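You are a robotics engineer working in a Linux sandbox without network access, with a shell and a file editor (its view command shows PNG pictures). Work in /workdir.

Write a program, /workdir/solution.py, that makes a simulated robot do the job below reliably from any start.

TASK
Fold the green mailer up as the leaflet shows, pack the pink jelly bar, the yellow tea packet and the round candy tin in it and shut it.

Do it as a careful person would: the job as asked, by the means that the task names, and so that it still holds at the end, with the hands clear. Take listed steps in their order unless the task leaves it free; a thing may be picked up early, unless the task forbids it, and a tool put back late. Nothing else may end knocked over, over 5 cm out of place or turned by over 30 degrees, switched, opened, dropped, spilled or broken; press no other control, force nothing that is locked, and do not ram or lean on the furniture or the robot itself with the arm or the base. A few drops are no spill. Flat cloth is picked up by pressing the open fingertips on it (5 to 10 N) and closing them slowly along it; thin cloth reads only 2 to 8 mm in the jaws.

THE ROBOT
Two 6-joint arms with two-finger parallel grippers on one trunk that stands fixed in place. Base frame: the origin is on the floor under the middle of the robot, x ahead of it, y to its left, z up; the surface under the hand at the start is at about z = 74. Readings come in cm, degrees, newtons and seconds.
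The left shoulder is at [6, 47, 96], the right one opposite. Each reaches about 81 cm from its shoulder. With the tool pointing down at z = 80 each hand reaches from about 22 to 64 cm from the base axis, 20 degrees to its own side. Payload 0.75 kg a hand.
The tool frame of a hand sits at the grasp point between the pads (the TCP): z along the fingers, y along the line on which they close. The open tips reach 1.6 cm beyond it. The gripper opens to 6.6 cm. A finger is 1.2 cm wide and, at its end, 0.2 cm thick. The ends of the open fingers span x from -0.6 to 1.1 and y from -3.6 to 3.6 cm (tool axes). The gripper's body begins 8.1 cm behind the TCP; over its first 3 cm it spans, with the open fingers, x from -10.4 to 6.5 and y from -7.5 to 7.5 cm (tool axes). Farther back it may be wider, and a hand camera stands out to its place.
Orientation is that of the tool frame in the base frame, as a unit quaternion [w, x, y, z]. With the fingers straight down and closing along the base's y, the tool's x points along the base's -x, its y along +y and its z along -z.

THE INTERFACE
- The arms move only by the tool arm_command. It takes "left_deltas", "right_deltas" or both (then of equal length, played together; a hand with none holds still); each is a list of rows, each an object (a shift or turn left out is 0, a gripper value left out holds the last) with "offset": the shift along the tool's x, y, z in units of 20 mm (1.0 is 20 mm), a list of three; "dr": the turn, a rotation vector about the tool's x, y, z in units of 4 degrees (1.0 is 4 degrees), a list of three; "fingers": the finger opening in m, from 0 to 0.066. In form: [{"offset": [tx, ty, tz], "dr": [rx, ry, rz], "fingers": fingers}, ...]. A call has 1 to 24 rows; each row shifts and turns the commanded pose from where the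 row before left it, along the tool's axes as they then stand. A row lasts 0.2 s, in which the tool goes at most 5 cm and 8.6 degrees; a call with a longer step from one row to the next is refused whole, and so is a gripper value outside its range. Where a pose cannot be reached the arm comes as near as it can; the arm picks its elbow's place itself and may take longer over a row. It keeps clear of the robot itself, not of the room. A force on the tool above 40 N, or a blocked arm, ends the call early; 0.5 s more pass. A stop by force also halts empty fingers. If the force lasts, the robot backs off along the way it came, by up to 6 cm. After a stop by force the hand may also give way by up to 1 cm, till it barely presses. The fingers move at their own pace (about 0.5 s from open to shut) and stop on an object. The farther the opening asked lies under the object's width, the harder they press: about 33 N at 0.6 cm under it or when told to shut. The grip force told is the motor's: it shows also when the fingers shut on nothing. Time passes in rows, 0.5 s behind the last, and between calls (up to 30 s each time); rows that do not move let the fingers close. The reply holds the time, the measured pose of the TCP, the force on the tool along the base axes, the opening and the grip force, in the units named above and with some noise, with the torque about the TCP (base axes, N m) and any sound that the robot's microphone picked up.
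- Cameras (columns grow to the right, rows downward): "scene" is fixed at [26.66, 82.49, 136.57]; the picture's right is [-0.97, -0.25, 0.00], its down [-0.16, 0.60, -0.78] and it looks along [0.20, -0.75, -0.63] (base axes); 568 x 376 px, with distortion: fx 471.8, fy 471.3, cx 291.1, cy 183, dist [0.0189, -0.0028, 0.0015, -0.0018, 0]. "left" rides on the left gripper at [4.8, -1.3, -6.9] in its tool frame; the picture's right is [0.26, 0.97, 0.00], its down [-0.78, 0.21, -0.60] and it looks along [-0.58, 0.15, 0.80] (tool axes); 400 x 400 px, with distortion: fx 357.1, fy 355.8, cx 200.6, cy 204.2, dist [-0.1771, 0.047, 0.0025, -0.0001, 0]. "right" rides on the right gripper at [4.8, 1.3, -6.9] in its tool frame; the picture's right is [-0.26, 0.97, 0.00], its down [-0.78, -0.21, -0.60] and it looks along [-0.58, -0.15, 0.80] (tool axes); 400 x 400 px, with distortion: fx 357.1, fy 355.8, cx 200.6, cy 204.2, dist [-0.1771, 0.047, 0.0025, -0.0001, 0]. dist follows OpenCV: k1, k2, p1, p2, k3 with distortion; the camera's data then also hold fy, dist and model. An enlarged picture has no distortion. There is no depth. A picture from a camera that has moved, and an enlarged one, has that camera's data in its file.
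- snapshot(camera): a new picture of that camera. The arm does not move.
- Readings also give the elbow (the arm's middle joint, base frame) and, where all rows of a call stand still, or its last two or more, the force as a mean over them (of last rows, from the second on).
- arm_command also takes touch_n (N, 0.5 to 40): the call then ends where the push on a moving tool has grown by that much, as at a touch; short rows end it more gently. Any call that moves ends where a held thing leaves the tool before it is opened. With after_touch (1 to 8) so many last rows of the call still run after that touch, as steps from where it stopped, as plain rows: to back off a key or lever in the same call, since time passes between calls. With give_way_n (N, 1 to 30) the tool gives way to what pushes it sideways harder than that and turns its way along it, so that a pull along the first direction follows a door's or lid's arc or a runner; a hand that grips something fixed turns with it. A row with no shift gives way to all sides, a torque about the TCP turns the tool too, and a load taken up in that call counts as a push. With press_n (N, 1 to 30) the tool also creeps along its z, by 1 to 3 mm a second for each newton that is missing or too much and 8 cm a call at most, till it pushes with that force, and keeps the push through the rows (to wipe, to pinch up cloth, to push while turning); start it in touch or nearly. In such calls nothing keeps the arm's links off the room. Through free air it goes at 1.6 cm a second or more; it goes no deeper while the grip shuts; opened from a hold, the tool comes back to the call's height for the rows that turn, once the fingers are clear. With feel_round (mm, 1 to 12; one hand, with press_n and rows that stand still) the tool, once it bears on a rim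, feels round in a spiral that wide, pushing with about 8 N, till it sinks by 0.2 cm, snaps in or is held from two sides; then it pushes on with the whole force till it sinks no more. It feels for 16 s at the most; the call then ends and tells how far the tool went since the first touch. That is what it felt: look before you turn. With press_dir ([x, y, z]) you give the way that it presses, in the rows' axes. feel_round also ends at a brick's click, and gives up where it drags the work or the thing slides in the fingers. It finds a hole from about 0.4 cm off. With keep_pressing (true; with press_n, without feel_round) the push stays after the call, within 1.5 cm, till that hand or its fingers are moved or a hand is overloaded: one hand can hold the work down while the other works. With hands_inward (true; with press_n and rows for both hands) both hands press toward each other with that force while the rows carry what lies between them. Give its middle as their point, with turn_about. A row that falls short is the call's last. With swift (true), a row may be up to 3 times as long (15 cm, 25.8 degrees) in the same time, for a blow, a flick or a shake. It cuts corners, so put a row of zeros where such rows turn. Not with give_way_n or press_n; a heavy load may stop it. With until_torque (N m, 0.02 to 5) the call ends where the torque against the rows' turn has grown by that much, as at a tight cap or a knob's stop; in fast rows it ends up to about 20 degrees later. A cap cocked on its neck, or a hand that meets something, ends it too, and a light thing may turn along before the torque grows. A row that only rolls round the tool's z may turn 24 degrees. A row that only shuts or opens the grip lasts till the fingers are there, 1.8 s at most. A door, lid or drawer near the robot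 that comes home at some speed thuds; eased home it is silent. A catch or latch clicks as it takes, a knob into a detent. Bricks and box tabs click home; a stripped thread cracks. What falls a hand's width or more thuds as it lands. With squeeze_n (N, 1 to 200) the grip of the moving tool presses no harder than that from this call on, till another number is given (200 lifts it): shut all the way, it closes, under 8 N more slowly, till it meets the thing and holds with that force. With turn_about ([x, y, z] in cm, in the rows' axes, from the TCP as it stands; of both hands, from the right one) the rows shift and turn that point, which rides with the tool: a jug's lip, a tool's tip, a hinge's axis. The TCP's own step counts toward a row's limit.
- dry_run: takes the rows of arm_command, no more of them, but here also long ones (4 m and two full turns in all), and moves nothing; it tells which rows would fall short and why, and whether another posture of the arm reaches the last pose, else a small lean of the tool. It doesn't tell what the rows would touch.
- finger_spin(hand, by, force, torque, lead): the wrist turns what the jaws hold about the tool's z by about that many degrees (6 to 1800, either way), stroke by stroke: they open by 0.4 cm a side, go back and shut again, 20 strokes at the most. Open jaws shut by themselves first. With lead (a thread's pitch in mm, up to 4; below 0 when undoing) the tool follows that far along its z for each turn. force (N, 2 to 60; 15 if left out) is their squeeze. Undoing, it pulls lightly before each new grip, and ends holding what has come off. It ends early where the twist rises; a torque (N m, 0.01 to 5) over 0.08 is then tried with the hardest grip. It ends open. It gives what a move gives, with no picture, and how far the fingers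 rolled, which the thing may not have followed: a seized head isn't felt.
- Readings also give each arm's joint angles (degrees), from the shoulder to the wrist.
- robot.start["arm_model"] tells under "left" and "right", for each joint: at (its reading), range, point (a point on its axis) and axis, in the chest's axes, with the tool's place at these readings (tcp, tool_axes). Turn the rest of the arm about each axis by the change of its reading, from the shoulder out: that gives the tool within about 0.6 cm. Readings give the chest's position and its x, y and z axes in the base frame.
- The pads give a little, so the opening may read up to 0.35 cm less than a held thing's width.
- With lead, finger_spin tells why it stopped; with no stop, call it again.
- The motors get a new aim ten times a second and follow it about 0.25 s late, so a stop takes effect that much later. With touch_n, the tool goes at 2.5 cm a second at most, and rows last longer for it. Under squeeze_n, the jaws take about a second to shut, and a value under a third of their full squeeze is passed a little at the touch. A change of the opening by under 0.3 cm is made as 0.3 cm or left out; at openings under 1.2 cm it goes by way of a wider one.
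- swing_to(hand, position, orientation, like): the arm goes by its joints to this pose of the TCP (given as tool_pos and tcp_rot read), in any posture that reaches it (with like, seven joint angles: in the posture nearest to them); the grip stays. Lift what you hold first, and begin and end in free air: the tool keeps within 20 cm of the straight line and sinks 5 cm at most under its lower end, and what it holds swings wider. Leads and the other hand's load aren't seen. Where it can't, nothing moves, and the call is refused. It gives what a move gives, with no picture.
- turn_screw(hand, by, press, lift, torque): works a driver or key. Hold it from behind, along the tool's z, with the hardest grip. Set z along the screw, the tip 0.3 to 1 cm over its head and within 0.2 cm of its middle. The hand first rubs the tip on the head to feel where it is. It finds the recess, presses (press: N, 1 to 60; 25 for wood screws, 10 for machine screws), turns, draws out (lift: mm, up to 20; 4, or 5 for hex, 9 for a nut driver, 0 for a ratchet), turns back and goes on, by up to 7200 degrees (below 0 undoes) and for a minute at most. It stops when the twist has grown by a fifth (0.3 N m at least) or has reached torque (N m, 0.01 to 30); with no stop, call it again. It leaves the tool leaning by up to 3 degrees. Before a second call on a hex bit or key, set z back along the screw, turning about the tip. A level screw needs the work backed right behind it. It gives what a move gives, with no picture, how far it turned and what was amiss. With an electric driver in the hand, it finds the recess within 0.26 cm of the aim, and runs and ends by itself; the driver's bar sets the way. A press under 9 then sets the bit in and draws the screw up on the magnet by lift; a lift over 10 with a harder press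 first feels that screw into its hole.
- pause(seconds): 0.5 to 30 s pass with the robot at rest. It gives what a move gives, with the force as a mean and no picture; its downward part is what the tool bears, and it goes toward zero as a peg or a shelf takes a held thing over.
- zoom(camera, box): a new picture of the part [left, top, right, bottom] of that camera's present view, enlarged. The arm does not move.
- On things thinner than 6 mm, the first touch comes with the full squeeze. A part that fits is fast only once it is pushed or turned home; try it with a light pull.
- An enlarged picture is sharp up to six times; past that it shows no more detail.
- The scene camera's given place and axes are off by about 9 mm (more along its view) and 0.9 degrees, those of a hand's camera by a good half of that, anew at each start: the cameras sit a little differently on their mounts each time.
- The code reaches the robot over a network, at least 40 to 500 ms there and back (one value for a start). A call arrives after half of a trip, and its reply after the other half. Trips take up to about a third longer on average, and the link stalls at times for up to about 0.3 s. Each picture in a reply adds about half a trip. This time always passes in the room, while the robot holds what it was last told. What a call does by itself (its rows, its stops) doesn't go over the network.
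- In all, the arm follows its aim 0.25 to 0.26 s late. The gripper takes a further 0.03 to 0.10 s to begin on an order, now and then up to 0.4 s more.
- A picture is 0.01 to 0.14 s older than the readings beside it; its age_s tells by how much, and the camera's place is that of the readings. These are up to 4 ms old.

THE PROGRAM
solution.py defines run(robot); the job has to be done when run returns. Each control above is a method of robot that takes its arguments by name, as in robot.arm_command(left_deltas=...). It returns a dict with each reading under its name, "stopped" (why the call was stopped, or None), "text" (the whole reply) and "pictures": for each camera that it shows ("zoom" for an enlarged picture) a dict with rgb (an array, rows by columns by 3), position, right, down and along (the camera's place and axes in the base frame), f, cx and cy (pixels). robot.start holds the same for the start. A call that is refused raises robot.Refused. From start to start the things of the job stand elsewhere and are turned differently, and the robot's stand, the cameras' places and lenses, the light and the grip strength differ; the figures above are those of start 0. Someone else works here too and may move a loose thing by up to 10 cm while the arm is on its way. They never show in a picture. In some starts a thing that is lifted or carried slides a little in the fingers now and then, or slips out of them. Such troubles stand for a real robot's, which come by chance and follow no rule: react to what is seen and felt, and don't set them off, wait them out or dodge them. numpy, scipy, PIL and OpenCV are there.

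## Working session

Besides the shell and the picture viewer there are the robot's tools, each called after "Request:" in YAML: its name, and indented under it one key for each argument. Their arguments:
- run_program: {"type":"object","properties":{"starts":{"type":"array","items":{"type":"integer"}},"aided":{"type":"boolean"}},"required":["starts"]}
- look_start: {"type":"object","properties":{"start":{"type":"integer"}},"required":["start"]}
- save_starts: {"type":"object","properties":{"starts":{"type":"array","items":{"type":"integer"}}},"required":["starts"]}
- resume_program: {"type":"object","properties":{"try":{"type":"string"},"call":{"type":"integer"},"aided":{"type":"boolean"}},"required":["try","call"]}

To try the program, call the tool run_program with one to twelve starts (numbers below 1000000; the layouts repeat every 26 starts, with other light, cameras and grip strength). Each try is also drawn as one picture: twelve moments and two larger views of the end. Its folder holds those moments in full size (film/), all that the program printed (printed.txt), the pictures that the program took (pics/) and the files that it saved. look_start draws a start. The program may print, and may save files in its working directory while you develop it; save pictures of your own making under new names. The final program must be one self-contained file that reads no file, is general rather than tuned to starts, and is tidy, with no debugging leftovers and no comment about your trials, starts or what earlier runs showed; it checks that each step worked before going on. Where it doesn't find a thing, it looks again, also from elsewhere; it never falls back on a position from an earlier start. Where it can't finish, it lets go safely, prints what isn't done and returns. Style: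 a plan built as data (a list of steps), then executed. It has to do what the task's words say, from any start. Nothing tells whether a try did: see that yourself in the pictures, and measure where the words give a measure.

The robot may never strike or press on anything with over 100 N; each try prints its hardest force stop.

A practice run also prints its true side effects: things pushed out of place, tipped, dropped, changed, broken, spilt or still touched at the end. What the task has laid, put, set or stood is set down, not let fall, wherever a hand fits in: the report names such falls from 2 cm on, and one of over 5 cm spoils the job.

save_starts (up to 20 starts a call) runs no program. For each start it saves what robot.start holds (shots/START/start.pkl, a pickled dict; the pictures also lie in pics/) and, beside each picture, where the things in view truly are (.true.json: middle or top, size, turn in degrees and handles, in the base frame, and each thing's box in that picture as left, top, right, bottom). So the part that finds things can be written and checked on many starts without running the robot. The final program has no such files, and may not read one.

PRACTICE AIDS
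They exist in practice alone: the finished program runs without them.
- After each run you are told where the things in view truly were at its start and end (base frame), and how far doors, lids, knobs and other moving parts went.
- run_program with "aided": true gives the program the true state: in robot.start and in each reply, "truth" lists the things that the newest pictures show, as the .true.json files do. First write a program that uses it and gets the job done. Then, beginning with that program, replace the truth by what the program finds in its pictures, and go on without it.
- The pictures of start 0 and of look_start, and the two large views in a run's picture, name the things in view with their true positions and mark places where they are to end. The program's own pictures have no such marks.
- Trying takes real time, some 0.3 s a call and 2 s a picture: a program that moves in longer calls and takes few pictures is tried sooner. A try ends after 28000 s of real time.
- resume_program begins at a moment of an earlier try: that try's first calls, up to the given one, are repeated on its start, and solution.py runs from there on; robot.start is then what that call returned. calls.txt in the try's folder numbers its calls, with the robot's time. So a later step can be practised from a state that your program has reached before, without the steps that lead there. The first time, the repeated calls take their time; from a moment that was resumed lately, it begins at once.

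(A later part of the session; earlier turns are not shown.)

```bash
cd /workdir; cat src/dev.py src/vision.py; cat src/x_27.py; cat t_l1.py; cat l.sh loc.py g.sh mk.sh
```

```text
import pickle, sys
LOG = []
LOCAL = False


class Spy:
    """Development only: records every call."""
    def __init__(self, robot):
        self.r = robot
        self.start = robot.start
        self.Refused = robot.Refused
        self.last = robot.start
        self.n = 0

    def __getattr__(self, name):
        def call(**kw):
            r = getattr(self.r, name)(**kw)
            self.n += 1
            if name != 'dry_run': self.last = r
            if LOCAL: return r
            with open('text.txt', 'a') as f: print('---', self.n, name, {k: (len(v) if k.endswith('deltas') else v) for k, v in kw.items()}, r.get('stopped'), '\n' + r['text'], file=f)
            return r
        return call


def truth_box(truth):
    th = {t['name']: t for t in truth}
    m = th['green mailer']
    a = np.radians(m['yaw'] + 90)
    return frame(rz(a), [m['centre'][0], m['centre'][1], TABLE_Z])


def angles(truth):
    found = {t['name'][13:]: t['now'] for t in truth if 'now' in t}
    th = {t['name'][13:]: t for t in truth if 'pivot' in t}
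    m = [t for t in truth if t['name'] == 'green mailer']
    if m and m[0]['tilt'] < 2:
        B = inverse(truth_box(truth))
        for wall, e, kids in (('back wall', 1, ('lid', 'left back ear', 'right back ear')), ('front wall', -1, ('left front ear', 'right front ear'))):
            P = [apply(B, th[k]['pivot']) for k in kids if k in th]
            if wall not in found and P:
                found[wall] = float(np.mean([np.degrees(np.arctan2(p[2] - 0.15, e * p[0] - 5.15)) for p in P]))
    return found


def say(*a):
    with open('log.txt', 'a') as f:
        print(*a, file=f)


def fine_box(truth):
    P = []; Q = []
    ref = {'back wall': (5.15, 0), 'front wall': (-5.15, 0)}
    for n, s in (('left', 1), ('right', -1)):
        ref.update({n + ' outer wall': (0, s * 8.33)})
    for t in truth:
        if t['name'][13:] in ref: P.append(ref[t['name'][13:]]); Q.append(t['pivot'][:2])
    if len(P) < 3:
        return truth_box(truth)
    P = np.array(P); Q = np.array(Q); p = P - P.mean(0); q = Q - Q.mean(0)
    a = np.arctan2((p[:, 0] * q[:, 1] - p[:, 1] * q[:, 0]).sum(), (p * q).sum())
    return frame(rz(a), [*(Q.mean(0) - rz(a)[:2, :2] @ P.mean(0)), 74])


def brief(truth):
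    m = [t for t in truth if t['name'] == 'green mailer']
    s = ' '.join(''.join(w[0] for w in k.split()) + f'={v:.0f}' for k, v in sorted(angles(truth).items()) if abs(v) >= 1)
    return (f"{m[0]['centre']} {m[0]['yaw']} t{m[0]['tilt']} " if m else '') + s


def zoom_at(robot, cam, p, size):
    d = np.array(p) - cam['position']; z = d @ cam['along']
    u = cam['cx'] + cam['f'] * d @ cam['right'] / z; v = cam['cy'] + cam['f'] * d @ cam['down'] / z
    w = size / 2 * cam['f'] / z
    return robot.zoom(camera='scene', box=[int(max(u - w, 0)), int(max(v - w * .66, 0)), int(min(u + w, 568)), int(min(v + w * .66, 376))])


TRUTHNAME = {'front wall': 'front', 'back wall': 'back', 'lid': 'lid', 'flap': 'flap', 'tuck flap': 'flap'}
for s_ in ('left', 'right'):
    TRUTHNAME.update({s_ + ' front ear': s_ + ' front ear', s_ + ' back ear': s_ + ' back ear', s_ + ' lid wing': s_ + ' wing', s_ + ' outer wall': s_ + ' outer', s_ + ' wall top': s_ + ' top', s_ + ' inner wall': s_ + ' inner'})


class Lab(Cell):
    """Development only: uses the true state, logs, and saves its state for resuming."""
    OFFSETS = {6: ([-0.2, -0.6, 0.6, 0.3, -0.2, 1.9], [-0.1, -0.3, 0.4, 1, -0.6, 2.3]),
               1: ([-0.2, 0.8, -1.1, 0.7, 1.4, -2.0], [-1.6, -0.3, 0.1, 4.8, 0.4, 2.4])}

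    def __init__(self, robot, start, resume=None):
        np.set_printoptions(precision=2, suppress=True, linewidth=200)
        super().__init__(Spy(robot)); A = self.arms
        self.states = {}
        self.board, self.table_x, self.leaflet_x = frame(rz(np.radians(-78)), (38.3, -24, 74)), 20, 59
        if resume and not LOCAL:
            self.states = pickle.load(open(f'/workdir/runs/{resume[0]}/state.pkl', 'rb'))
            self.cam, self.box, arms, self.keys, *rest = self.states[resume[1]]
            if rest: self.folds = rest[0]
            self.robot.n = resume[1]
            for h in HANDS:
                A[h].aim, A[h].way, A[h].trim, A[h].opening, A[h].offset, A[h].goal = arms[h]
        else:
            self.cam = {k: v for k, v in robot.start['pictures']['scene'].items() if k != 'rgb'}
            if LOCAL: start = None
            for h, o in zip(HANDS, self.OFFSETS.get(start, ([0] * 6, [0] * 6))): A[h].offset = np.radians(o)
            for h in HANDS: A.swing(h, frame(A[h].pose[:3, :3], A[h].pose[:3, 3] + [0, 0, 1.0]))
            self.look()

    def save(self):
        A = self.arms
        if LOCAL: return
        self.states[self.robot.n] = (self.cam, self.box, {h: (A[h].aim.copy(), A[h].way.copy(), A[h].trim.copy(), A[h].opening, A[h].offset, A[h].goal) for h in HANDS}, dict(self.keys), dict(self.folds))
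        pickle.dump(self.states, open('state.pkl', 'wb'))

    def look(self):
        t = self.robot.last['truth']
        self.box = fine_box(t); self.folds.update({TRUTHNAME[k]: v for k, v in angles(t).items()})

    def log(self, h, tag=''):
        r = self.robot.last; self.folds.update({TRUTHNAME[k]: v for k, v in angles(r['truth']).items()}); self.save()
        w = self.arms[h].width / 2; T = inverse(self.box) @ self.arms[h].true; f = self.keys[h][FINGER] if h in self.keys else 0
        say(self.robot.n, r['time'], tag, h[0], apply(T, TIP + [0, f * w, 0]), f'w{2*w:.2f}/{r[h + "_gripper_force"]:.0f}', np.round(self.box[:3, :3].T @ self.arms[h].force).astype(int), brief(r['truth']), r.get('touch', ''), 'CLICK' if 'click' in r['text'] else '')
        if LOCAL: self.robot.r.snap(f'{self.robot.n} {tag}')

    def zoom(self, p=(0, 0, 3), size=35):
        r = zoom_at(self.robot, self.cam, apply(self.box, p), size); self.save()
        return r

    def follow(self, hand, keys, *a, **kw):
        tag = sys._getframe(1).f_code.co_name
        try: super().follow(hand, keys, *a, **kw)
        except Stopped as e: self.log(hand, 'STOP ' + str(e)); say(self.robot.last['text'][-400:]); raise
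        self.log(hand, tag)

    def travel(self, hand, k):
        super().travel(hand, k); self.log(hand, 'to')

    def park(self, hand, *a):
        super().park(hand, *a); self.log(hand, 'park')

    def slide(self, place):
        say('slide', self.place(), '->', place); super().slide(np.array(place, float)); self.log('left', 'slid')

    def drag(self, hand, place, *a):
        super().drag(hand, np.array(place, float), *a); self.log(hand, 'dragged')

    def spot(self, moves, *a):
        p = super().spot(moves, *a)
        say('spot', p, {n: round(float(v[0]), 1) for n, v in self.room(moves, p[None], True).items() if v[0] < 2.5})
        return p

    def pack(self, name, y, z):
        """Aided."""
        if not LOCAL: self.robot.snapshot(camera='scene')
        t = [t for t in self.robot.last['truth'] if t['name'] == name][0]
        size = {'p': (8, 3.4, 1.8), 'y': (6.6, 4.4, 1.8), 'r': (5, 5, 1.8)}[name[0]]; hand = 'right'; arm = self.arms[hand]
        w = min(size[1] + 2.2, 6.6); cloud = self.obstacles(hand); options = []
        grasp = key_pose(item_key(0, 0, 0, 0))
        for flip in (0, 180):
            G = frame(rz(np.radians(t['yaw'] + flip)), (*t['centre'][:2], t['centre'][2] - 0.9)) @ grasp
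            q = arm.kin.solve(G)
            if arm.allows(q, 6.6): options.append((self.clearance(hand, G, w, cloud) + 0.1 * G[1, 2], G))
        G = max(options, key=lambda o: o[0])[1]
        self.reach(hand, frame(p=3.5 * UP) @ G, w)
        self.arms.play({hand: line(frame(p=3.5 * UP) @ G, G, 1.2)}, {hand: w}); self.log(hand, 'at item')
        self.arms.play({hand: [G] * 2}, {hand: 0}, rest=False, squeeze_n=4); self.log(hand, 'gripped')
        for _ in range(3):
            if arm.width < size[1] + 0.1: break
            self.arms.take(self.robot.pause(seconds=1)); self.log(hand, 'waited')
        self.arms.play({hand: line(G, frame(p=2.5 * UP) @ G, 1.3)}, rest=False); self.log(hand, 'lifted')
        body = apply(inverse(grasp), cuboid(*np.outer(size[:2], (-0.5, 0.5)), (0, size[2])))
        self.load[hand] = hull_planes(body), body
        self.play(put_in(size, y, z)); self.load.clear()
        if not LOCAL: self.robot.snapshot(camera='scene')
        self.look()
        say([(t['name'], apply(inverse(self.box), t['centre']), t['yaw'] - self.place()[2]) for t in self.robot.last['truth'] if 'mailer' not in t['name'] and 'yaw' in t and 'board' not in t['name']])


class View:
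    """A picture without lens distortion, with the camera's stated pose and a map of the green card."""

    def __init__(self, picture):
        rgb = np.ascontiguousarray(picture["rgb"])
        self.K = np.array([[picture["f"], 0, picture["cx"]], [0, picture.get("fy", picture["f"]), picture["cy"]], [0, 0, 1]])
        if "dist" in picture:
            rgb = cv2.undistort(rgb, self.K, np.array(picture["dist"], float))
        self.rgb = rgb
        self.height, self.width = rgb.shape[:2]
        u, _, vt = np.linalg.svd(np.array([picture["right"], picture["down"], picture["along"]], float).T)
        self.stated = frame(u @ vt, picture["position"])
        self.pose = self.stated.copy()
        self.hidden = rgb.max(axis=2) == 0
        r, g, b = cv2.GaussianBlur(rgb.astype(np.float32), (0, 0), 0.7).transpose(2, 0, 1)
        excess = np.minimum(g - r, g - (r + b) / 2)
        self.green = (excess > 0.12 * g + 2.5) & (g - b > 0.04 * g)
        core = cv2.erode(self.green.astype(np.uint8), np.ones((3, 3))).astype(np.float32)
        level = cv2.GaussianBlur(excess * core, (0, 0), 3) / (cv2.GaussianBlur(core, (0, 0), 3) + 1e-4)
        self.soft = np.where(level > 4, np.clip(excess / np.maximum(level, 4), 0, 1), 0).astype(np.float32)
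        self.dark = cv2.morphologyEx(((g < 80) & ~self.green).astype(np.uint8), cv2.MORPH_OPEN, np.ones((13, 13))) > 0

    def project(self, points, pose=None):
        local = apply(inverse(self.pose if pose is None else pose), points)
        return local[..., :2] / np.maximum(local[..., 2:], 0.5) * np.diag(self.K)[:2] + self.K[:2, 2]

    def rays(self, pixels):
        flat = (np.asarray(pixels, float) - self.K[:2, 2]) / np.diag(self.K)[:2]
        return np.concatenate([flat, np.ones_like(flat[..., :1])], axis=-1) @ self.pose[:3, :3].T

    def on_level(self, pixels, z):
        rays = self.rays(pixels)
        return self.pose[:3, 3] + rays * ((z - self.pose[2, 3]) / np.minimum(rays[..., 2:], -1e-3))

    def sample(self, image, pixels, outside=0):
        pixels = np.asarray(pixels, np.float32).reshape(len(pixels), -1, 2)
        return cv2.remap(image.astype(np.float32), pixels[..., 0], pixels[..., 1], cv2.INTER_LINEAR, borderValue=outside)

    def hide(self, hulls, margin):
        """Mark what these convex bodies cover."""
        mask = np.zeros((self.height, self.width), np.uint8)
        for hull in hulls:
            outline = cv2.convexHull(np.clip(self.project(hull), -5000, 5000).astype(np.int32))
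            cv2.fillConvexPoly(mask, outline, 1)
        self.hidden = self.hidden | (cv2.distanceTransform(1 - mask, cv2.DIST_L2, 3) <= margin)


def match_edges(view, frames, reach):
    """Pairs the mailer's visible edge points with green borders in the picture, up to reach pixels away.
    Gives their sample numbers, flat places, normals in the picture, found pixels, and the numbers looked for."""
    eye = view.pose[:3, 3]
    T = np.array([frames[name] for name in NAMES])[EDGE_PANEL]
    above = np.einsum("ni,ni->n", T[:, :3, 2], eye - T[:, :3, 3]) > CARD / 2
    flat = np.c_[EDGE_POINT, np.where(above, CARD, 0.0), np.ones(len(T))]
    points = np.einsum("nij,nj->ni", T, flat)[:, :3]
    outward = np.einsum("nij,nj->ni", T[:, :3, :2], EDGE_OUT)
    pixels = view.project(points)
    along = view.project(points + 0.1 * np.cross(T[:, :3, 2], outward)) - pixels
    normal = along[:, ::-1] * [1, -1] / (np.linalg.norm(along, axis=1, keepdims=True) + 1e-9)
    normal *= np.sign(np.sum(normal * (view.project(points + 0.1 * outward) - pixels), axis=1))[:, None]
    keep = np.flatnonzero((pixels > 4).all(axis=1) & (pixels < [view.width - 5, view.height - 5]).all(axis=1))
    if len(keep):
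        probes = pixels[keep, None] + normal[keep, None] * np.array([-2.5, -0.7, 0.9, 2.2])[:, None]
        depth, green = (v.reshape(-1, 4) for v in cast(frames, eye, view.rays(probes).reshape(-1, 3)))
        own = (points[keep] - eye) @ view.pose[:3, 2]
        clear = view.sample(view.hidden, probes).max(axis=1) == 0
        keep = keep[clear & green[:, :2].all(axis=1) & ~green[:, 2:].any(axis=1) & (np.abs(depth[:, 1] - own) < 0.5)]
    if not len(keep):
        return keep, flat[keep], normal[keep], pixels[keep], keep
    steps = np.arange(-reach - 3, reach + 3.01, 0.5)
    trail = pixels[keep, None] + normal[keep, None] * steps[:, None]
    profile = view.sample(view.soft, trail)
    blocked = view.sample(view.hidden | view.dark, trail, 1) > 0
    fall = (profile[:, :-8] + profile[:, 1:-7] - profile[:, 7:-1] - profile[:, 8:]) / 2
    fall[blocked[:, :-8] | blocked[:, 8:]] = 0
    best = np.argmax(fall * np.exp(-0.5 * (steps[4:-4] / reach) ** 2), axis=1)
    rows = np.arange(len(keep))
    window = profile[rows[:, None], best[:, None] + np.arange(9)]
    drop = np.maximum(window[:, :-1] - window[:, 1:], 0) ** 2
    offset = steps[best] + (drop @ (np.arange(8) * 0.5 + 0.25)) / (drop.sum(axis=1) + 1e-9)
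    good = fall[rows, best] > 0.45
    hit = keep[good]
    return hit, flat[hit], normal[hit], pixels[hit] + normal[hit] * offset[good, None], keep


def edge_errors(view, pose, frames, match):
    numbers, flat, normal, found = match[:4]
    T = np.array([frames[name] for name in NAMES])[EDGE_PANEL[numbers]]
    return np.sum((view.project(np.einsum("nij,nj->ni", T, flat)[:, :3], pose) - found) * normal, axis=1)


def refine(values, spread, errors, matcher, reaches):
    """Robust least squares round a prior (values, spread), matching anew for each reach.
    Gives the new values and their covariance."""
    prior, values = np.array(values, float), np.array(values, float)
    information = np.diag(1 / np.array(spread, float) ** 2) if np.ndim(spread) == 1 else np.linalg.inv(spread)
    nudge = 1e-3 * np.sqrt(np.diag(np.linalg.inv(information)))
    for reach in reaches:
        matches = matcher(values, reach)
        error = errors(values, matches)
        slope = np.array([(errors(values + np.eye(len(values))[k] * nudge[k], matches) - error) / nudge[k]
                          for k in range(len(values))]).T
        step = np.zeros(len(values))
        for scale in np.geomspace(max(reach / 2, 1.0), max(reach / 6, 0.8), 5):
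            weight = 1 / (1 + ((error + slope @ step) / scale) ** 2) ** 2 / (2 * scale) ** 2
            normal = slope.T @ (slope * weight[:, None]) + information
            step = -np.linalg.solve(normal, slope.T @ (weight * error) + information @ (values - prior))
        values = values + step
    return values, np.linalg.inv(normal)


def nudged(pose, change):
    """The pose shifted and turned (base axes) about its own origin."""
    return frame(rot(change[3:]) @ pose[:3, :3], pose[:3, 3] + change[:3])
def run(robot):
    c = Lab(robot, 6, ('055_start6', 269)); c.look()
    if LOCAL: c.play(take_side('right')); c.look(); c.regrip('right')
    c.folds.update({'lid': -14, 'flap': 57, 'left wing': 93, 'right wing': 93})
    lid = c.folds['lid']
    M = tip_lid('left', lid, 57); S = shut_lid('left'); c.bring('right', M + S + press_lid('left') + leave_side('right', c.keys['right'])); c.play(M); c.look()
    c.play(leave_side('right', c.keys['right'])); c.park('right'); c.look(); c.play(S[:1]); c.look()
    c.play(S[1:2]); c.zoom(); c.play(S[2:]); c.zoom()
    c.play(press_lid('left'))
    c.park('left'); c.zoom()
    c.zoom(); r = c.robot.pause(seconds=5); c.log('left')
from loc import *
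S=Sim(6,packed=1,pose=(44,1.4,0),folds={**LOCKED('left','right'),'left wing':(93,170),'right wing':(93,170),'flap':(57,112),'lid':(-14,0)},muc=0.55,mut=float(sys.argv[1]))
for n,v in (('lid',-14),): S.rest[NAMES.index(n)-1]=v
S.my[NAMES.index('lid')-1]*=0.85
go(S,'ops x_27')
S.draw(S.frames[-20::2],views=((250,25),),cols=4,size=(300,240))
#!/bin/bash
python $1 2>&1 | sed 's/  */ /g; s/\[ /[/g; s/R.f.|floor:[0-9]*//g; s/, 74.1.\]/]/; s/ t0 / /; s/w0.00.2. //; s/w6.6..0 //; s/\[0 0 0\] //' | cut -c1-${2:-230}
from localsim import *
import sys, traceback
def go(S, prog, base=None, **draw):
    t=time.time(); g=load(prog) if base is None else load(prog, base)
    try: g['run'](S)
    except Exception: print(traceback.format_exc()[-500:]); S.snap('crash')
    print('real',round(time.time()-t),'sim',round(S.d.time))
    return g
#!/bin/bash
# drop the locked tray's angles and contacts from a log
sed -E 's/ [lr](iw|wt|ow|be|fe)=[0-9]+//g; s/ (bw|fw)=(88|89|90)//g; s/[lr](back|front) ear\|[lr](inner|outer|top)(:[0-9]+)? ?//g; s/ play / /; s/pink jelly bar/jelly/g; s/yellow tea packet/tea/g; s/round candy tin/tin/g; s/[LR].f.\|front:[0-3] ?//g; s/(floor|jelly|tin)\|(jelly|tea|tin) ?//g'
#!/bin/bash
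cd /workdir/src; cat arm.py model.py motion.py cell.py vision.py dev.py $1 > ../solution.py
```

```bash
cd /workdir; cat localsim.py; for i in 10 15 16 17 18 19 20 21 22 23 24 25 26; do echo "#### x_$i"; cat src/x_$i.py; done
```

```text
"""My own rough model of the cell, for designing motions."""
import mujoco, pickle, json, time, copy
import numpy as np, cv2
from scipy.spatial import ConvexHull
from scipy.spatial.transform import Rotation
_g = {}
exec(''.join(open(f'/workdir/src/{n}.py').read() for n in ['arm', 'model']), _g)
globals().update({k: v for k, v in _g.items() if not k.startswith('__')})
KP = np.array([150, 265, 227, 30, 37, 10.4]); KV = KP * np.array([.13, .1, .1, .15, .15, .12])
TRUTHNAME = {'front': 'front wall', 'back': 'back wall', 'lid': 'lid', 'flap': 'flap'}
for s in ('left', 'right'):
    TRUTHNAME.update({s + ' front ear': s + ' front ear', s + ' back ear': s + ' back ear', s + ' wing': s + ' lid wing', s + ' outer': s + ' outer wall', s + ' top': s + ' wall top', s + ' inner': s + ' inner wall'})
ITEMS = {'pink jelly bar': (8, 3.4, 1.8), 'yellow tea packet': (6.6, 4.4, 1.8), 'round candy tin': (5, 5, 1.8)}
PAR = dict(my=0.0077, mu=0.55, mut=0.4, muc=0.4, dens=0.05, latch=8, lock=False, lo=-60, hi=178, backyield=12)
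def f3(v): return ' '.join(f'{x:.6g}' for x in np.ravel(v))
def quat(R): x, y, z, w = Rotation.from_matrix(R).as_quat(); return [w, x, y, z]
def crease_len(n):
    _, c, a, o = PANELS[n]; o = np.array(o); on = o[np.abs((o - c) @ a) < 0.01]
    return np.ptp(on @ np.array([a[1], -a[0]]))
def restof(m): return np.interp(m, [0, 16, 40, 96, 138, 180], [0, 0, 17, 47, 74, 100])

class Refused(Exception): pass

class Sim:
    Refused = Refused
    def __init__(self, start, pose=None, folds=None, offsets=None, verbose=False, **par):
        self.par = P = dict(PAR, **par); self.verbose = verbose
        st = pickle.load(open(f'/workdir/shots/{start}/start.pkl', 'rb')); self.st = st
        T = {}
        for c in ('left', 'right', 'scene'):
            for t in json.load(open(f'/workdir/shots/{start}/pics/000_{c}.true.json'))['things']: T[t['name']] = t
        m = T['green mailer']; pose = pose or (*m['centre'][:2], m['yaw'] + 90)
        self.kin = {h: Kinematics(h, st) for h in HANDS}
        self.offsets = offsets or {h: np.zeros(6) for h in HANDS}
        meshes = []; self.hull = {}
        def mesh(name, pts, extra):
            meshes.append(f'<mesh name="{name}" vertex="{f3(np.array(pts) / 100)}"/>'); self.hull[name] = np.array(pts, float)
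            return f'<geom name="{name}" type="mesh" mesh="{name}" {extra}/>'
        def panel(n):
            par_, c, a, o = PANELS[n]; o = np.array(o, float)
            if n == 'front': o = np.array([(-5.15, 8), (-10.75, 8), (-10.75, -8), (-5.15, -8)])
            if 'ear' in n: o[:, 0] = np.sign(o[:, 0]) * np.maximum(np.abs(o[:, 0]), 5.6); o[2, 0] = o[1, 0]
            if 'inner' in n: o[:, 1] = np.sign(o[:, 1]) * np.minimum(np.abs(o[:, 1]), 20.3)
            area = ConvexHull(o).volume
            g = mesh(n, [[x, y, z] for x, y in o for z in (0, CARD)], f'mass="{area * P["dens"] / 1000}" friction="{P["muc"]}" contype="1" conaffinity="15"')
            j = '<freejoint name="floor"/>' if not par_ else f'<joint name="{n}" pos="{f3([c[0] / 100, c[1] / 100, .0015])}" axis="{a[1]} {-a[0]} 0" range="{np.radians(P["lo"])} {np.radians(P["hi"])}" armature="{2e-5}" damping="{4e-4 * crease_len(n) / 5}"/>'
            at_ = f'pos="{f3([pose[0] / 100, pose[1] / 100, .7401])}" quat="{f3(quat(rz(np.radians(pose[2]))))}"' if not par_ else ''
            return f'<body name="{n}" {at_}>{j}{g}' + ''.join(panel(k) for k in NAMES if PANELS[k][0] == n) + '</body>'
        def arm(h):
            K = self.kin[h]; H = hand_hulls(h, 0); L = h[0].upper()
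            ct = 'contype="2" conaffinity="13"' if h == 'left' else 'contype="4" conaffinity="11"'
            ex = f'mass="0.08" friction="{P["mu"]}" priority="1" condim="4" {ct}'
            def J(k, ax): return f'<joint name="{h}{k}" axis="{ax}" armature="{[.2, .395, .383, .05, .05, .02][k]}" damping="{KV[k]}" solreffriction="0.005 1" solimpfriction="0.99 0.999 0.001"/>'
            I = '<inertial pos="0 0 0" mass="0.5" diaginertia=".003 .003 .003"/>'
            up = ry(K.kink) @ UP * K.upper / 100
            names = ['rail', 'body', 'cam', 'd405']
            parts = ''.join(mesh(f'{L}.{n}', H[2 + i], ex) for i, n in enumerate(names))
            fing = ''.join(f'<body name="{L}.f{i}" gravcomp="1"><joint name="{h}f{i}" type="slide" axis="0 {s} 0" range="0 0.034" armature="0.3" damping="50"/>{mesh(f"{L}.f{i}", H[i], ex)}</body>' for i, s in ((0, 1), (1, -1)))
            fore = mesh(f'{L}.fore', cuboid((0, K.fore + 3), (-3, 3), (-2.5, 2.5)), ex)
            return (f'<body name="{h}0" gravcomp="1" pos="{f3(K.shoulder / 100)}">{I}{J(0, "0 0 1")}<body gravcomp="1">{I}{J(1, "0 1 0")}'
                    f'<body gravcomp="1" pos="{f3(up)}" quat="{f3(quat(ry(-np.pi / 2)))}">{I}{J(2, "0 1 0")}<body name="{L}.fore" gravcomp="1">{I}{J(3, "1 0 0")}{fore}'
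                    f'<body gravcomp="1" pos="{K.fore / 100} 0 0">{I}{J(4, "0 1 0")}<body gravcomp="1">{I}{J(5, "1 0 0")}'
                    f'<body name="{L}.tool" gravcomp="1" pos="{K.wrist / 100} 0 0" quat="{f3(quat(ry(np.pi / 2)))}">{parts}{fing}</body></body></body></body></body></body></body>')
        things = ''
        b = T.get('preserves board') or T.get('pink jelly bar'); self.board = b
        def thing(name, c, yaw, pts, mass):
            return f'<body name="{name}" pos="{f3(np.array(c) / 100)}" quat="{f3(quat(rz(np.radians(yaw))))}"><freejoint/>' + mesh(name, pts, f'mass="{mass}" friction="0.5" contype="8" conaffinity="15"') + '</body>'
        things += thing('preserves board', [*b['centre'][:2], 74.45], b['yaw'], cuboid((-6, 6), (-12.5, 12.5), (-.45, .45)), .15)
        for k, (n, s) in enumerate(ITEMS.items()):
            t = T.get(n) or {'centre': [*(np.array(b['centre'][:2]) + rz(np.radians(b['yaw']))[:2, 1] * 8 * [0, 1, -1][k]), 75.8], 'yaw': b['yaw']}
            if P.get('packed'): t = {'centre': [*(np.array(pose[:2]) + rz(np.radians(pose[2]))[:2, :2] @ [1, [2.3, -2.3, 0][k]]), [75.21, 75.21, 77.03][k]], 'yaw': pose[2]}
            pts = cuboid((-s[0] / 2, s[0] / 2), (-s[1] / 2, s[1] / 2), (-.9, .9)) if k < 2 else [[2.5 * np.cos(a), 2.5 * np.sin(a), z] for a in np.arange(24) * np.pi / 12 for z in (-.9, .9)]
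            things += thing(n, t['centre'], t['yaw'], pts, .03)
        world = arm('left') + arm('right') + panel('floor') + things
        world += mesh('platform', cuboid((0, 17.3), (-60, 60), (74.6, 83.3)), 'contype="8" conaffinity="6"')
        world += mesh('leaflet', [[x, y, z] for y in (-15, 45) for x, z in ((max(59.3, pose[0] + 26.3), 74), (max(59.3, pose[0] + 26.3) + 20, 104), (105, 74))], 'contype="8" conaffinity="7"')
        eq = ''.join(f'<joint joint1="{h}f0" joint2="{h}f1" solref="0.004 1"/>' for h in HANDS)
        eq += ''.join(f'<connect name="{s} tab" body1="{s} inner" body2="floor" anchor="0 {sg * .2025} .0015" active="false" solref="0.01 1"/>' for s, sg in (('left', 1), ('right', -1)))
        eq += ''.join(f'<weld name="{h} {w}" body1="{h[0].upper()}.tool" body2="{w}" active="false" solref="0.004 1" solimp="0.98 0.995 0.001"/>' for h in HANDS for w in ('front', 'back', 'flap', 'floor'))
        act = ''.join(f'<position name="{h}{k}" joint="{h}{k}" kp="{KP[k]}"/>' for h in HANDS for k in range(6)) + ''.join(f'<position name="{h}g" joint="{h}f0" kp="22000" forcerange="-66 66"/>' for h in HANDS)
        excl = ''.join(f'<exclude body1="{s_} {a}" body2="{b}"/>' for s_ in HANDS if (folds or {}).get(s_ + ' inner') == (90, 110) for a, bs in (('front ear', ('inner', 'outer', 'top')), ('back ear', ('inner', 'outer', 'top')), ('inner', ('floor', 'front', 'back')), ('outer', ('front', 'back'))) for b in [x if x in ('floor', 'front', 'back') else f'{s_} {x}' for x in bs])
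        xml = f'''<mujoco><compiler angle="radian"/><option timestep="0.002" integrator="implicitfast" cone="elliptic" impratio="20"><flag multiccd="enable"/></option>
        <default><geom solref="0.004 1" solimp="0.98 0.995 0.001"/></default><asset>{"".join(meshes)}</asset>
        <worldbody><geom name="table" type="plane" size="2 2 .1" pos="0 0 .74" friction="{P["mut"]}" contype="8" conaffinity="15"/>{world}</worldbody><contact>{excl}</contact><equality>{eq}</equality><actuator>{act}</actuator></mujoco>'''
        self.m = M = mujoco.MjModel.from_xml_string(xml); self.d = D = mujoco.MjData(M)
        self.jq = {h: np.array([M.joint(f'{h}{k}').qposadr[0] for k in range(6)]) for h in HANDS}
        self.jv = {h: np.array([M.joint(f'{h}{k}').dofadr[0] for k in range(6)]) for h in HANDS}
        self.hq = np.array([M.joint(n).qposadr[0] for n in NAMES[1:]]); self.hj = np.array([M.joint(n).id for n in NAMES[1:]])
        self.my = np.array([crease_len(n) for n in NAMES[1:]]) * P['my']
        self.rest = np.zeros(len(self.hq)); self.top = np.zeros(len(self.hq))
        for n, v in (folds or {}).items():
            k = NAMES.index(n) - 1; now, top = v if np.ndim(v) else (restof(v), v)
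            D.qpos[self.hq[k]] = np.radians(now); self.top[k] = top; self.rest[k] = restof(top)
        self.aim, self.goal, self.w, self.wgoal, self.squeeze, self.hist = {}, {}, {}, {}, {}, []
        for h in HANDS:
            q = self.kin[h].joints(st[h + '_joint angles']); D.qpos[self.jq[h]] = q + self.offsets[h]
            self.aim[h] = self.kin[h].pose(q); self.goal[h] = q; self.w[h] = self.wgoal[h] = 6.6; self.squeeze[h] = 200
            for i in (0, 1): D.qpos[M.joint(f'{h}f{i}').qposadr[0]] = .033
        self.welded = {h: False for h in HANDS}; self.filt = {h: np.zeros(3) for h in HANDS}; self.touch = {}; self.frames = []; self.clicks = []; self.film = None
        mujoco.mj_forward(M, D); self.latch(); self.clicks = []; self.advance(0.3)
        self.start = dict(self.reply(), arm_model=st['arm_model'], pictures=st['pictures']); self.start['chest position'] = st['chest position']

    def creases(self):
        a = np.degrees(self.d.qpos[self.hq]); self.top = np.maximum(self.top, a)
        span = np.maximum(self.top - restof(self.top), 16)
        self.rest = np.clip(self.rest, a - span, a + np.where(self.top > 16, self.par['backyield'], 16))
        if self.d.eq_active[2:4].any():
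            for n in ('front', 'back'): k = NAMES.index(n) - 1; self.rest[k] = 89.5; span[k] = 4 if a[k] < 89.5 else 1
            for i, s in enumerate(HANDS):
                for n, v in (('outer', 90), ('front ear', 89.5), ('back ear', 89.5)):
                    if self.d.eq_active[2 + i]: k = NAMES.index(f'{s} {n}') - 1; self.rest[k] = v; span[k] = 1.5
        self.m.qpos_spring[self.hq] = np.radians(self.rest); self.m.jnt_stiffness[self.hj] = self.my / np.radians(span)

    def latch(self):
        M, D = self.m, self.d
        for h in HANDS:
            self.welded[h] = False
            for w, sg, lo, hi in (('front', -1, 5, 11), ('back', 1, 5, 11), ('flap', 1, 21, 26), ('floor', 0, 0, 0)):
                e = M.equality(f'{h} {w}').id; L = h[0].upper(); rel = inverse(self.body(L + '.tool')) @ self.body(w)
                tip = apply(inverse(rel), TIP - [0, 0, .5])
                on = self.wgoal[h] < .1 and self.width(h) < .45 and abs(tip[2] - .15) < .3 and lo < sg * tip[0] < hi and abs(tip[1]) < 8 and abs(rel[1, 2]) > .9
                if w == 'floor': on = self.wgoal[h] < .1 and self.width(h) < 1.15 and abs(abs(tip[1]) - 8) < .3 and abs(tip[0]) < 4.5 and 1 < tip[2] < 5.5 and abs(rel[1, 1]) > .9 and D.eq_active[2 + int(tip[1] < 0)]
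                if on and not D.eq_active[e]:
                    M.eq_data[e, :3] = apply(inverse(rel), TIP) / 100; M.eq_data[e, 3:6] = TIP / 100; M.eq_data[e, 6:10] = quat(rel[:3, :3])
                D.eq_active[e] = on
                if on: M.actuator_forcerange[12 + HANDS.index(h), 0] = -4; self.welded[h] = True
        for s, sg in (('left', 1), ('right', -1)):
            e = M.equality(s + ' tab').id
            if not D.eq_active[e]:
                p = apply(inverse(self.body('floor')) @ self.body(s + ' inner'), [0, sg * 20.25, .15])
                if abs(sg * p[1] - 7.67) < .15 and p[2] < .68 or D.time == 0 and p[2] < 1 and abs(p[1]) < 8.5:
                    M.eq_data[e, 3:6] = (p if D.time == 0 else np.array([0, sg * 7.67, .49])) / 100; D.eq_active[e] = 1; self.clicks.append(s)

    def advance(self, seconds, path=None):
        M, D = self.m, self.d; f6 = np.zeros(6)
        n = int(round(seconds / 0.02)); q0 = dict(self.goal)
        for k in range(n):
            for h in (path or {}): self.goal[h] = q0[h] + (path[h] - q0[h]) * (k + 1) / n
            self.hist = self.hist[-6:] + [(dict(self.goal), dict(self.wgoal))]
            goal, wgoal = self.hist[0]
            for i, h in enumerate(HANDS):
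                K = self.kin[h]; reach = np.hypot(*(K.links(goal[h])[1] - K.shoulder)[:2])
                up = np.radians([0.2, -0.15, 0.12, 0.2, 0.2, 0.2]); dn = np.radians([-0.18, -0.1 - 0.044 * reach, -0.7, -0.18, -0.33, -0.22])
                D.ctrl[6 * i:6 * i + 6] = goal[h] + self.offsets[h] - (up + dn) / 2
                M.dof_frictionloss[self.jv[h]] = KP * (up - dn) / 2 * self.par.get('fric', 1)
                rate = 0.26 if self.squeeze[h] >= 100 or wgoal[h] > self.w[h] else (0.13 if self.squeeze[h] >= 8 else 0.035)
                self.w[h] += np.clip(wgoal[h] - self.w[h], -rate, rate)
                self.w[h] = max(self.w[h], self.width(h) - 0.7)
                D.ctrl[12 + i] = self.w[h] / 200 - (0.003 if wgoal[h] <= 0 and self.w[h] <= 0 else 0); M.actuator_forcerange[12 + i, 0] = -2 * (2 if self.welded[h] else min(self.squeeze[h], 33))
            for _ in range(2):
                self.creases(); mujoco.mj_step(M, D, 5)
            self.latch()
            if k % 2 == 0:
                for h in HANDS: self.filt[h] = .7 * self.filt[h] + .3 * self.rawforce(h)
            if k % 3 == 0:
                acc = {}
                for c in range(D.ncon):
                    a, b = sorted((M.geom(D.contact[c].geom1).name, M.geom(D.contact[c].geom2).name))
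                    if a[1] == '.' or (a != 'table' and b != 'table'):
                        mujoco.mj_contactForce(M, D, c, f6); acc[a, b] = acc.get((a, b), 0) + f6[0]
                for p, f in acc.items(): self.touch[p] = max(self.touch.get(p, 0), f)
            if self.film and D.time >= self.film[0]:
                self.film[0] = D.time + self.film[1]; self.snap()

    def snap(self, tag=''): self.frames.append((f'{self.d.time:.1f} {tag}', self.d.xpos.copy(), self.d.xmat.copy()))
    def body(self, n): b = self.d.body(n); return frame(b.xmat.reshape(3, 3).copy(), b.xpos * 100)
    def width(self, h): return sum(self.d.qpos[self.m.joint(f'{h}f{i}').qposadr[0]] for i in (0, 1)) * 100
    def folds(self): return dict(zip(NAMES[1:], np.degrees(self.d.qpos[self.hq])))
    def rawforce(self, h):
        M, D = self.m, self.d; f6 = np.zeros(6); F = np.zeros(3); L = h[0].upper() + '.'
        for c in range(D.ncon):
            k = D.contact[c]; sg = M.geom(k.geom2).name.startswith(L) * 1 - M.geom(k.geom1).name.startswith(L) * 1
            if sg: mujoco.mj_contactForce(M, D, c, f6); F += sg * k.frame.reshape(3, 3).T @ f6[:3]
< truncated lines 174-296 >
..., at(4.2, 90, -8, 5)], step=1.2),
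            *[along('right', [at(4.4, a, -6, 3.5) for a in angles_], step=1.2) for angles_ in ((104, 119, 134, 149), (157, 164), (168, 173))],
            along('right', [at(4.7, 130, -6, 3.5), at(5.2, 95, -6, 3.5), at(8, 80, -6, 3.5)], step=2)]


def run(robot):
    c = Lab(robot, 6)
    c.leaflet_x = 59
    at = front_key
    H = key((3, -4.5, 0), 0, (12, 32))
    M = holding('left', H, 17, [along('right', [at(a, 0.8) for a in (0, 30, 65)])] + crease_front())
    for _ in range(4):
        if np.abs((c.place() - (33.0, 20, 17)) / (0.7, 1.5, 4)).max() < 1: break
        c.slide((33.0, 20, 17)); c.look()
    say(c.place(), {k: round(float(v[0]), 1) for k, v in c.room(M, c.place()[None], True).items() if v[0] < 3})
    c.travel('right', moved(at(0, 0.8), 1.3 * UP))
    c.play(M[:2]); c.look()
    for F, D, top in ((5, 3, 15), (7, 3, 15), (7, 1, 15), (7, 5, 15), (7, 3, 65)):
        if LOCAL and top < 20: continue
        c.look()
        say('trial', F, D)
        c.play([to('right', moved(at(0, 0.8), 1.3 * UP)),
                along('right', [at(0, 0.8, 0, D), at(0, 0, 2, D), at(0, 0, F, D), at(0, 0, F, D)], step=0.5),
                along('right', [at(a, 0, F) for a in range(0, 16, 5)])])
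        if top > 15:
            c.play([along('right', [at(a, 0, F) for a in range(20, 36, 5)]), along('right', [at(a, 0, F) for a in range(40, top + 1, 5)])])
        c.play([along('right', [at(top, 1.2), at(max(top - 25, 15), 2)])])
        if c.folds['front'] > 18: break
    else: return
    c.play(M[-1:])
    c.look()
    c.play(holding('left', key((3.7, 3, 0), 0, (15, 32)), 15, crease_front()))
    c.zoom()
#### x_15
def run(robot):
    c = Lab(robot, 6, ('039_start6', 39)); c.look()
    def at(radius, angle, force=0):
        return key(on_wall(-1, radius, angle, 4.5, 0.15), 0, (-5, 32), 0, 0, force * np.array([sin(angle), 0, cos(angle)]))
    c.follow('left', [moved(c.keys['left']), moved(c.keys['left'], 5 * UP), moved(at(5.1, 140), 1.5 * UP), at(5.1, 140)], step=1.5)
    for a, f in ((148, 8), (155, 11), (162, 14), (168, 17), (174, 19), (178, 21)):
        c.follow('left', [at(5.1, a, f)] * 2, step=1.0)
    c.follow('left', [at(5.1, 150), moved(at(5.1, 140), (-3, 1, 5))], step=2)
    def at(radius, angle):
        return key(on_wall(-1, radius, angle, -5), 90, (-6, -36), 3.5, 1)
    c.follow('right', [at(5.0, 130), at(5.4, 105), at(8, 90)], step=2)
    c.zoom()
#### x_16
def run(robot):
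    c = Lab(robot, 6, ('040_start6', 48)); c.look()
    G = front_grip('right')
    c.park('right'); H = front_grip('left', 3, 20, 92)
    c.play(pinch('left', H)); c.drag('left', (32.2, 17, 15)); c.play(let_go('left', H)); c.park('left'); c.look()
    c.play(pinch('right', G)); c.look()
    c.play(under_lid(G) + let_go('right', G) + holding('right', HOLD_BACK, 15, raise_back())); c.look()
    if c.folds['back'] < 30: return
    c.play(pinch('right', G)); c.drag('right', (35, 18, -10)); c.play(let_go('right', G)); c.look()
    c.play(holding('right', HOLD_STRIP, 16, crease_back(c.folds['back']))); c.look()
    if c.folds['back'] < 60: return
    G = front_grip('right', 5.5, 46, 83)
    c.park('left')
    c.play(pinch('right', G)); c.drag('right', (40, 18, 5)); c.look()
    c.play(fold_back_ear('left') + fold_front_ear('left') + let_go('right', G)); c.park('right'); c.look()
    if min(c.folds['left back ear'], c.folds['left front ear']) < 60: return
    H = front_grip('left', 0, 0, 90)
    c.play(pinch('left', H)); c.drag('left', (42, 13, 0)); c.play(rock('left', H, 1)); c.drag('left', (41, 9, -10))
    c.play(let_go('left', H)); c.park('left'); c.look(); c.zoom()
    if c.folds['left outer'] < 15: return
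    B = back_grip('right', c.folds['back'] + 3)
    c.play([to('right', drawn_back(B, 8, 4.5)), along('right', [moved(B, opening=4.5), moved(B, opening=2), B, B, B], rest=True)])
    B = back_grip('right', 85)
    c.play([along('right', [B])]); c.look()
    c.play(roll_strip('left')); c.park('left')
    c.play([along('right', [moved(B, opening=4.5), drawn_back(B, 8, 4.5)])]); c.park('right')
    if not LOCAL: c.zoom(); r = c.robot.pause(seconds=1); c.log('left')
#### x_17
def run(robot):
    c = Lab(robot, 6, ('042_start6', 82)); c.look()
    G = front_grip('right', 5.5, 46, 83)
    c.park('left')
    c.play(pinch('right', G)); c.drag('right', (40, 18, 5)); c.look()
    c.play(fold_back_ear('left') + fold_front_ear('left') + let_go('right', G)); c.park('right'); c.look()
    H = front_grip('left', 0, 0, 90)
    c.play(pinch('left', H)); c.drag('left', (42, 13, 0)); c.play(rock('left', H, 1)); c.drag('left', (41, 9, -10))
    c.play(let_go('left', H)); c.park('left'); c.look(); c.zoom()
    B = back_grip('right', c.folds['back'] + 3)
    c.play([to('right', drawn_back(B, 8, 4.5)), along('right', [moved(B, opening=4.5), moved(B, opening=2), B, B, B], rest=True)])
    B = back_grip('right', 85)
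    c.play([along('right', [B])]); c.look()
    c.play(roll_strip('left')); c.park('left')
    c.play([along('right', [moved(B, opening=4.5), drawn_back(B, 8, 4.5)])]); c.park('right')
    if not LOCAL: c.zoom(); r = c.robot.pause(seconds=1); c.log('left')
#### x_18
def run(robot):
    c = Lab(robot, 6, ('044_start6', 118)); c.look()
    hand = 'left'
    Y = 7.88
    def at(z, opening, lean=0, f=0):
        return key((-0.6, Y, z), -172, (-4, lean), opening, 0, (0, 0, -f))
    k = c.keys[hand]; c.keys[hand] = key(k[POINT] + (0, k[OPENING] / 2, 0), k[ROLL], k[LEAN], k[OPENING], 0)
    def go(*keys, **kw):
        c.play([along(hand, keys, step=0.5, **kw)])
        return 'click' in c.arms.text
    done = (go(at(2.9, 1.2, 0, 6), at(2.2, 0.8, 0, 8)) or go(at(1.6, 0.8, 0, 8)) or go(at(1.0, 0.8, 0, 10))
            or go(at(1.4, 1.2), at(4.8, 1.2, 0)) or go(at(4.8, 0.3, 7), at(4.8, 0.3, 7), at(4.8, 0.3, 7))
            or go(at(4.8, 0.3, 0, 3), at(4.8, 0.3, 0, 3)) or go(at(4.8, 0.3, -7, 3), at(4.8, 0.3, -7, 3)) or go(at(4.8, 0.3, -14, 3), at(4.8, 0.3, -14, 3))
            or go(at(4.8, 0.3, -20, 3), at(4.8, 0.3, -20, 3)))
    go(moved(c.keys[hand], opening=1.3)); go(moved(c.keys[hand], opening=1.7)); go(moved(c.keys[hand], opening=3))
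    go(at(8, 3.5))
    c.park('left')
    B = back_grip('right', 85)
    c.play([along('right', [moved(B, opening=4.5), drawn_back(B, 8, 4.5)])]); c.park('right')
    if not LOCAL: c.zoom(size=25); r = c.robot.pause(seconds=1); c.log('left')
#### x_19
def run(robot):
    c = Lab(robot, 6); c.look()
    out = []
    for hand, y, h in (('left', 7.6, 3), ('left', 20.2, 3), ('left', 14.4, 3), ('left', 3.0, 3)):
        k = key((0.5, y - 1.3, h), 0, (0, 0), OPEN)
        c.travel(hand, k)
        p = c.robot.snapshot(camera=hand)['pictures'][hand]
        v = View(p); u = v.project(apply(c.box, (0, y if y > 4 else 7.6, 0.3)))
        u = np.clip(u, 90, 310)
        z = c.robot.zoom(camera=hand, box=[int(u[0] - 90), int(u[1] - 90), int(u[0] + 90), int(u[1] + 90)])['pictures']['zoom']
        out.append((p, z, c.box, c.arms[hand].true, c.arms[hand].pose))
    pickle.dump(out, open('pics.pkl', 'wb'))
#### x_20
def run(robot):
    c = Lab(robot, 6, ('046_start6', 132)); c.look()
    G = front_grip('left', 1.5, 35, 89)
    c.play(pinch('left', G)); c.look(); G = c.regrip('left')
    M = open_lid('right'); c.bring('left', M); c.play(M); c.park('right'); c.look()
    M = fold_ear('right', 1, 89, c.folds.get('right back ear', 0)) + fold_ear('right', -1, 89, c.folds.get('right front ear', 0)); c.bring('left', M); c.play(M); c.park('right'); c.look()
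    if not LOCAL: c.zoom()
    if min(c.folds['right back ear'], c.folds['right front ear']) < 80: return
    G = c.regrip('left')
    M = rock('left', G, -1, 62); c.bring('left', M); G = c.regrip('left'); c.play(rock('left', G, -1, 62)); c.look(); c.zoom()
    if c.folds['right outer'] < 17: return
    G = c.regrip('left')
    M = raise_strip('right'); c.bring('left', M); c.play(M)
    M = roll_strip('right'); c.bring('left', M + seat_tab('right') + leave_strip('right'), True); c.play(M)
    for opening in (0.8, 0.7, 0.85):
        c.play(seat_tab('right', opening))
        if 'click' in c.arms.text: break
        c.play([along('right', [astride('right', 7.2, 2, 2, 8.6), astride('right', 7.2, 3.4, 3.4, 8.6)])])
    c.play(leave_strip('right')); c.park('right'); c.look()
    c.play(let_go('left', c.keys['left'])); c.park('left')
    if not LOCAL: c.zoom(); r = c.robot.pause(seconds=1); c.log('left')
#### x_21
def run(robot):
    c = Lab(robot, 6, ('048_start6', 163)); c.look()
    for h in HANDS: c.arms[h].unsure = False
    hand = 'right'
    c.play(roll_strip(hand))
    for opening in (0.8, 0.7, 0.85, 0.8):
        c.play(close_strip(hand))
        if c.arms[hand].width < 1.2: c.play(seat_tab(hand, opening))
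        if 'click' in c.arms.text: break
        w = c.arms[hand].width + 0.3
        c.play([along(hand, [astride(hand, 8.45 - w, 2.6, 2.6), astride(hand, 8.45 - w, 1.4, 1.6)])])
    c.play(leave_strip('right')); c.park('right'); c.look()
    c.play(let_go('left', c.keys['left'])); c.park('left')
    if not LOCAL: c.zoom(); r = c.robot.pause(seconds=1); c.log('left')
#### x_22
def run(robot):
    c = Lab(robot, 6, ('050_start6', 179)); c.look()
    c.folds.update({'lid': -14, 'flap': 0})
    if not LOCAL: packing(c)
    closing(c)
def packing(c):
    c.play(pinch('left', front_grip('left', 1.5, 35, 89))); c.look(); c.regrip('left')
    c.bring('left', [to('right', item_key(y, z, 5)) for y in (-2.35, 2.3) for z in (0.8, 9)])
    c.play(let_go('left', c.keys['left'])); c.park('left'); c.look()
    c.pack('pink jelly bar', 2.3, 0.3); c.park('right'); c.look()
    c.pack('yellow tea packet', -2.35, 0.3); c.park('right'); c.look()
    c.pack('round candy tin', 0, 2.1); c.park('right'); c.look(); c.zoom()
def closing(c):
    c.play(pinch('left', front_grip('left', 1.5, 35, 89))); c.look(); c.regrip('left')
    M = fold_flap('right', c.folds['lid']); c.bring('left', M); c.play(M); c.look()
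    M = fold_wing('right', c.folds['lid'], c.folds['right wing']); c.bring('left', M); c.play(M); c.park('right'); c.look(); c.zoom()
    c.bring('left', take_side('right'))
    c.play(let_go('left', c.keys['left'])); c.park('left'); c.look()
    c.play(take_side('right')); c.look(); c.regrip('right')
    M = fold_wing('left', c.folds['lid'], c.folds['left wing']); c.bring('right', M); c.play(M); c.park('left'); c.look()
    M = tip_lid('left', c.folds['lid'], c.folds['flap']); c.bring('right', M + shut_lid('left') + press_lid('left', 74)); c.zoom(); c.play(M)
    c.play(leave_side('right', c.keys['right'])); c.park('right'); c.zoom()
    c.play(shut_lid('left')); c.look(); c.zoom()
    c.play(press_lid('left', c.folds['lid']))
    c.park('left'); c.zoom()
    if not LOCAL: c.zoom(); r = c.robot.pause(seconds=5); c.log('left')
#### x_23
def run(robot):
    c = Lab(robot, 6); c.look()
    G = front_grip('right', 1.5, 35, 89)
    c.play(pinch('right', G)); c.look(); c.regrip('right')
    M = fold_wing('left', c.folds['lid'], c.folds['left wing']); c.play(M[:1]); robot.frames.clear(); robot.film = [0, 0.4]; c.play(M[1:3])
#### x_24
def run(robot):
    c = Lab(robot, 6, ('052_start6', 222)); c.look()
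    c.folds.update({'lid': -14, 'flap': 0})
    c.play(pinch('left', front_grip('left', 1.5, 35, 89))); c.look(); c.regrip('left')
    c.bring('left', take_side('left') + fold_flap('right', -14)); c.play(let_go('left', c.keys['left'])); c.look()
    c.play(take_side('left')); c.look(); c.regrip('left')
    M = fold_flap('right', c.folds['lid']); c.bring('left', M); c.play(M); c.look()
    for hand in ('right', 'left'):
        if not LOCAL: c.zoom(); c.robot.pause(seconds=0.5); c.look()
        M = bend_wing(hand, c.folds['lid'], c.folds[hand + ' wing']); c.bring(other(hand), M + fold_wing(hand, c.folds['lid'])); c.play(M); c.look()
        c.play(fold_wing(hand, c.folds['lid'], c.folds[hand + ' wing'])); c.park(hand); c.look(); c.zoom()
        if hand == 'right':
            c.bring('left', take_side('right'))
            c.play(leave_side('left', c.keys['left'])); c.park('left'); c.look()
            c.play(take_side('right')); c.look(); c.regrip('right')
    if min(c.folds['left wing'], c.folds['right wing']) < 70: return
    M = tip_lid('left', c.folds['lid'], c.folds['flap']); c.bring('right', M + shut_lid('left') + press_lid('left', 74)); c.zoom(); c.play(M)
    c.play(leave_side('right', c.keys['right'])); c.park('right'); c.zoom()
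    c.play(shut_lid('left')); c.look(); c.zoom()
    c.play(press_lid('left', c.folds['lid']))
    c.park('left'); c.zoom()
    if not LOCAL: c.zoom(); r = c.robot.pause(seconds=5); c.log('left')
#### x_25
def run(robot):
    c = Lab(robot, 6, ('053_start6', 267)); c.look()
    if LOCAL: c.play(take_side('right')); c.look(); c.regrip('right')
    c.folds.update({'lid': -14, 'flap': 55, 'left wing': 81})
    c.play(fold_wing('left', -14, 81)); c.park('left'); c.look()
    M = squeeze_flap('left', -14); c.bring('right', M + swing_lid('left', -14) + press_lid('left')); c.play(M); c.look()
    c.play(leave_side('right', c.keys['right'])); c.park('right'); c.zoom()
    c.keys['left'] = over_lid('left', -14, -14, 0, off=0); c.regrip('left'); c.play(swing_lid('left', -14)); c.look(); c.zoom()
    c.play(press_lid('left'))
    c.park('left'); c.zoom()
    if not LOCAL: c.zoom(); r = c.robot.pause(seconds=5); c.log('left')
#### x_26
def run(robot):
    c = Lab(robot, 6, ('052_start6', 185)); c.look()
    c.folds.update({'lid': -14, 'flap': 0})
    c.pack('pink jelly bar', 2.8, 0.3)
    c.pack('yellow tea packet', -2.3, 0.3)
    c.pack('round candy tin', 0, 2.1); c.park('right'); c.look(); c.zoom()
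    c.play(pinch('left', front_grip('left', 1.5, 35, 89))); c.look(); c.regrip('left')
    c.bring('left', take_side('left') + fold_flap('right', -14)); c.play(let_go('left', c.keys['left'])); c.look()
    c.play(take_side('left')); c.look(); c.regrip('left')
    M = fold_flap('right', c.folds['lid']); c.bring('left', M); c.play(M); c.look()
    for hand in ('right', 'left'):
        M = bend_wing(hand, c.folds['lid'], c.folds.get(hand + ' wing', 0)); c.bring(other(hand), M + fold_wing(hand, c.folds['lid'])); c.play(M); c.look()
        c.play(fold_wing(hand, c.folds['lid'], c.folds[hand + ' wing'])); c.park(hand); c.look(); c.zoom()
        if hand == 'right':
            c.bring('left', take_side('right'))
            c.play(leave_side('left', c.keys['left'])); c.park('left'); c.look()
            c.play(take_side('right')); c.look(); c.regrip('right')
    lid = c.folds['lid']
    M = squeeze_flap('left', lid); c.bring('right', M + swing_lid('left', lid) + press_lid('left')); c.play(M); c.look()
    c.play(leave_side('right', c.keys['right'])); c.park('right'); c.zoom()
    c.keys['left'] = over_lid('left', lid, lid, 0, off=0); c.regrip('left'); c.play(swing_lid('left', lid)); c.look(); c.zoom()
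    c.play(press_lid('left'))
    c.park('left'); c.zoom()
    if not LOCAL: c.zoom(); r = c.robot.pause(seconds=5); c.log('left')
```

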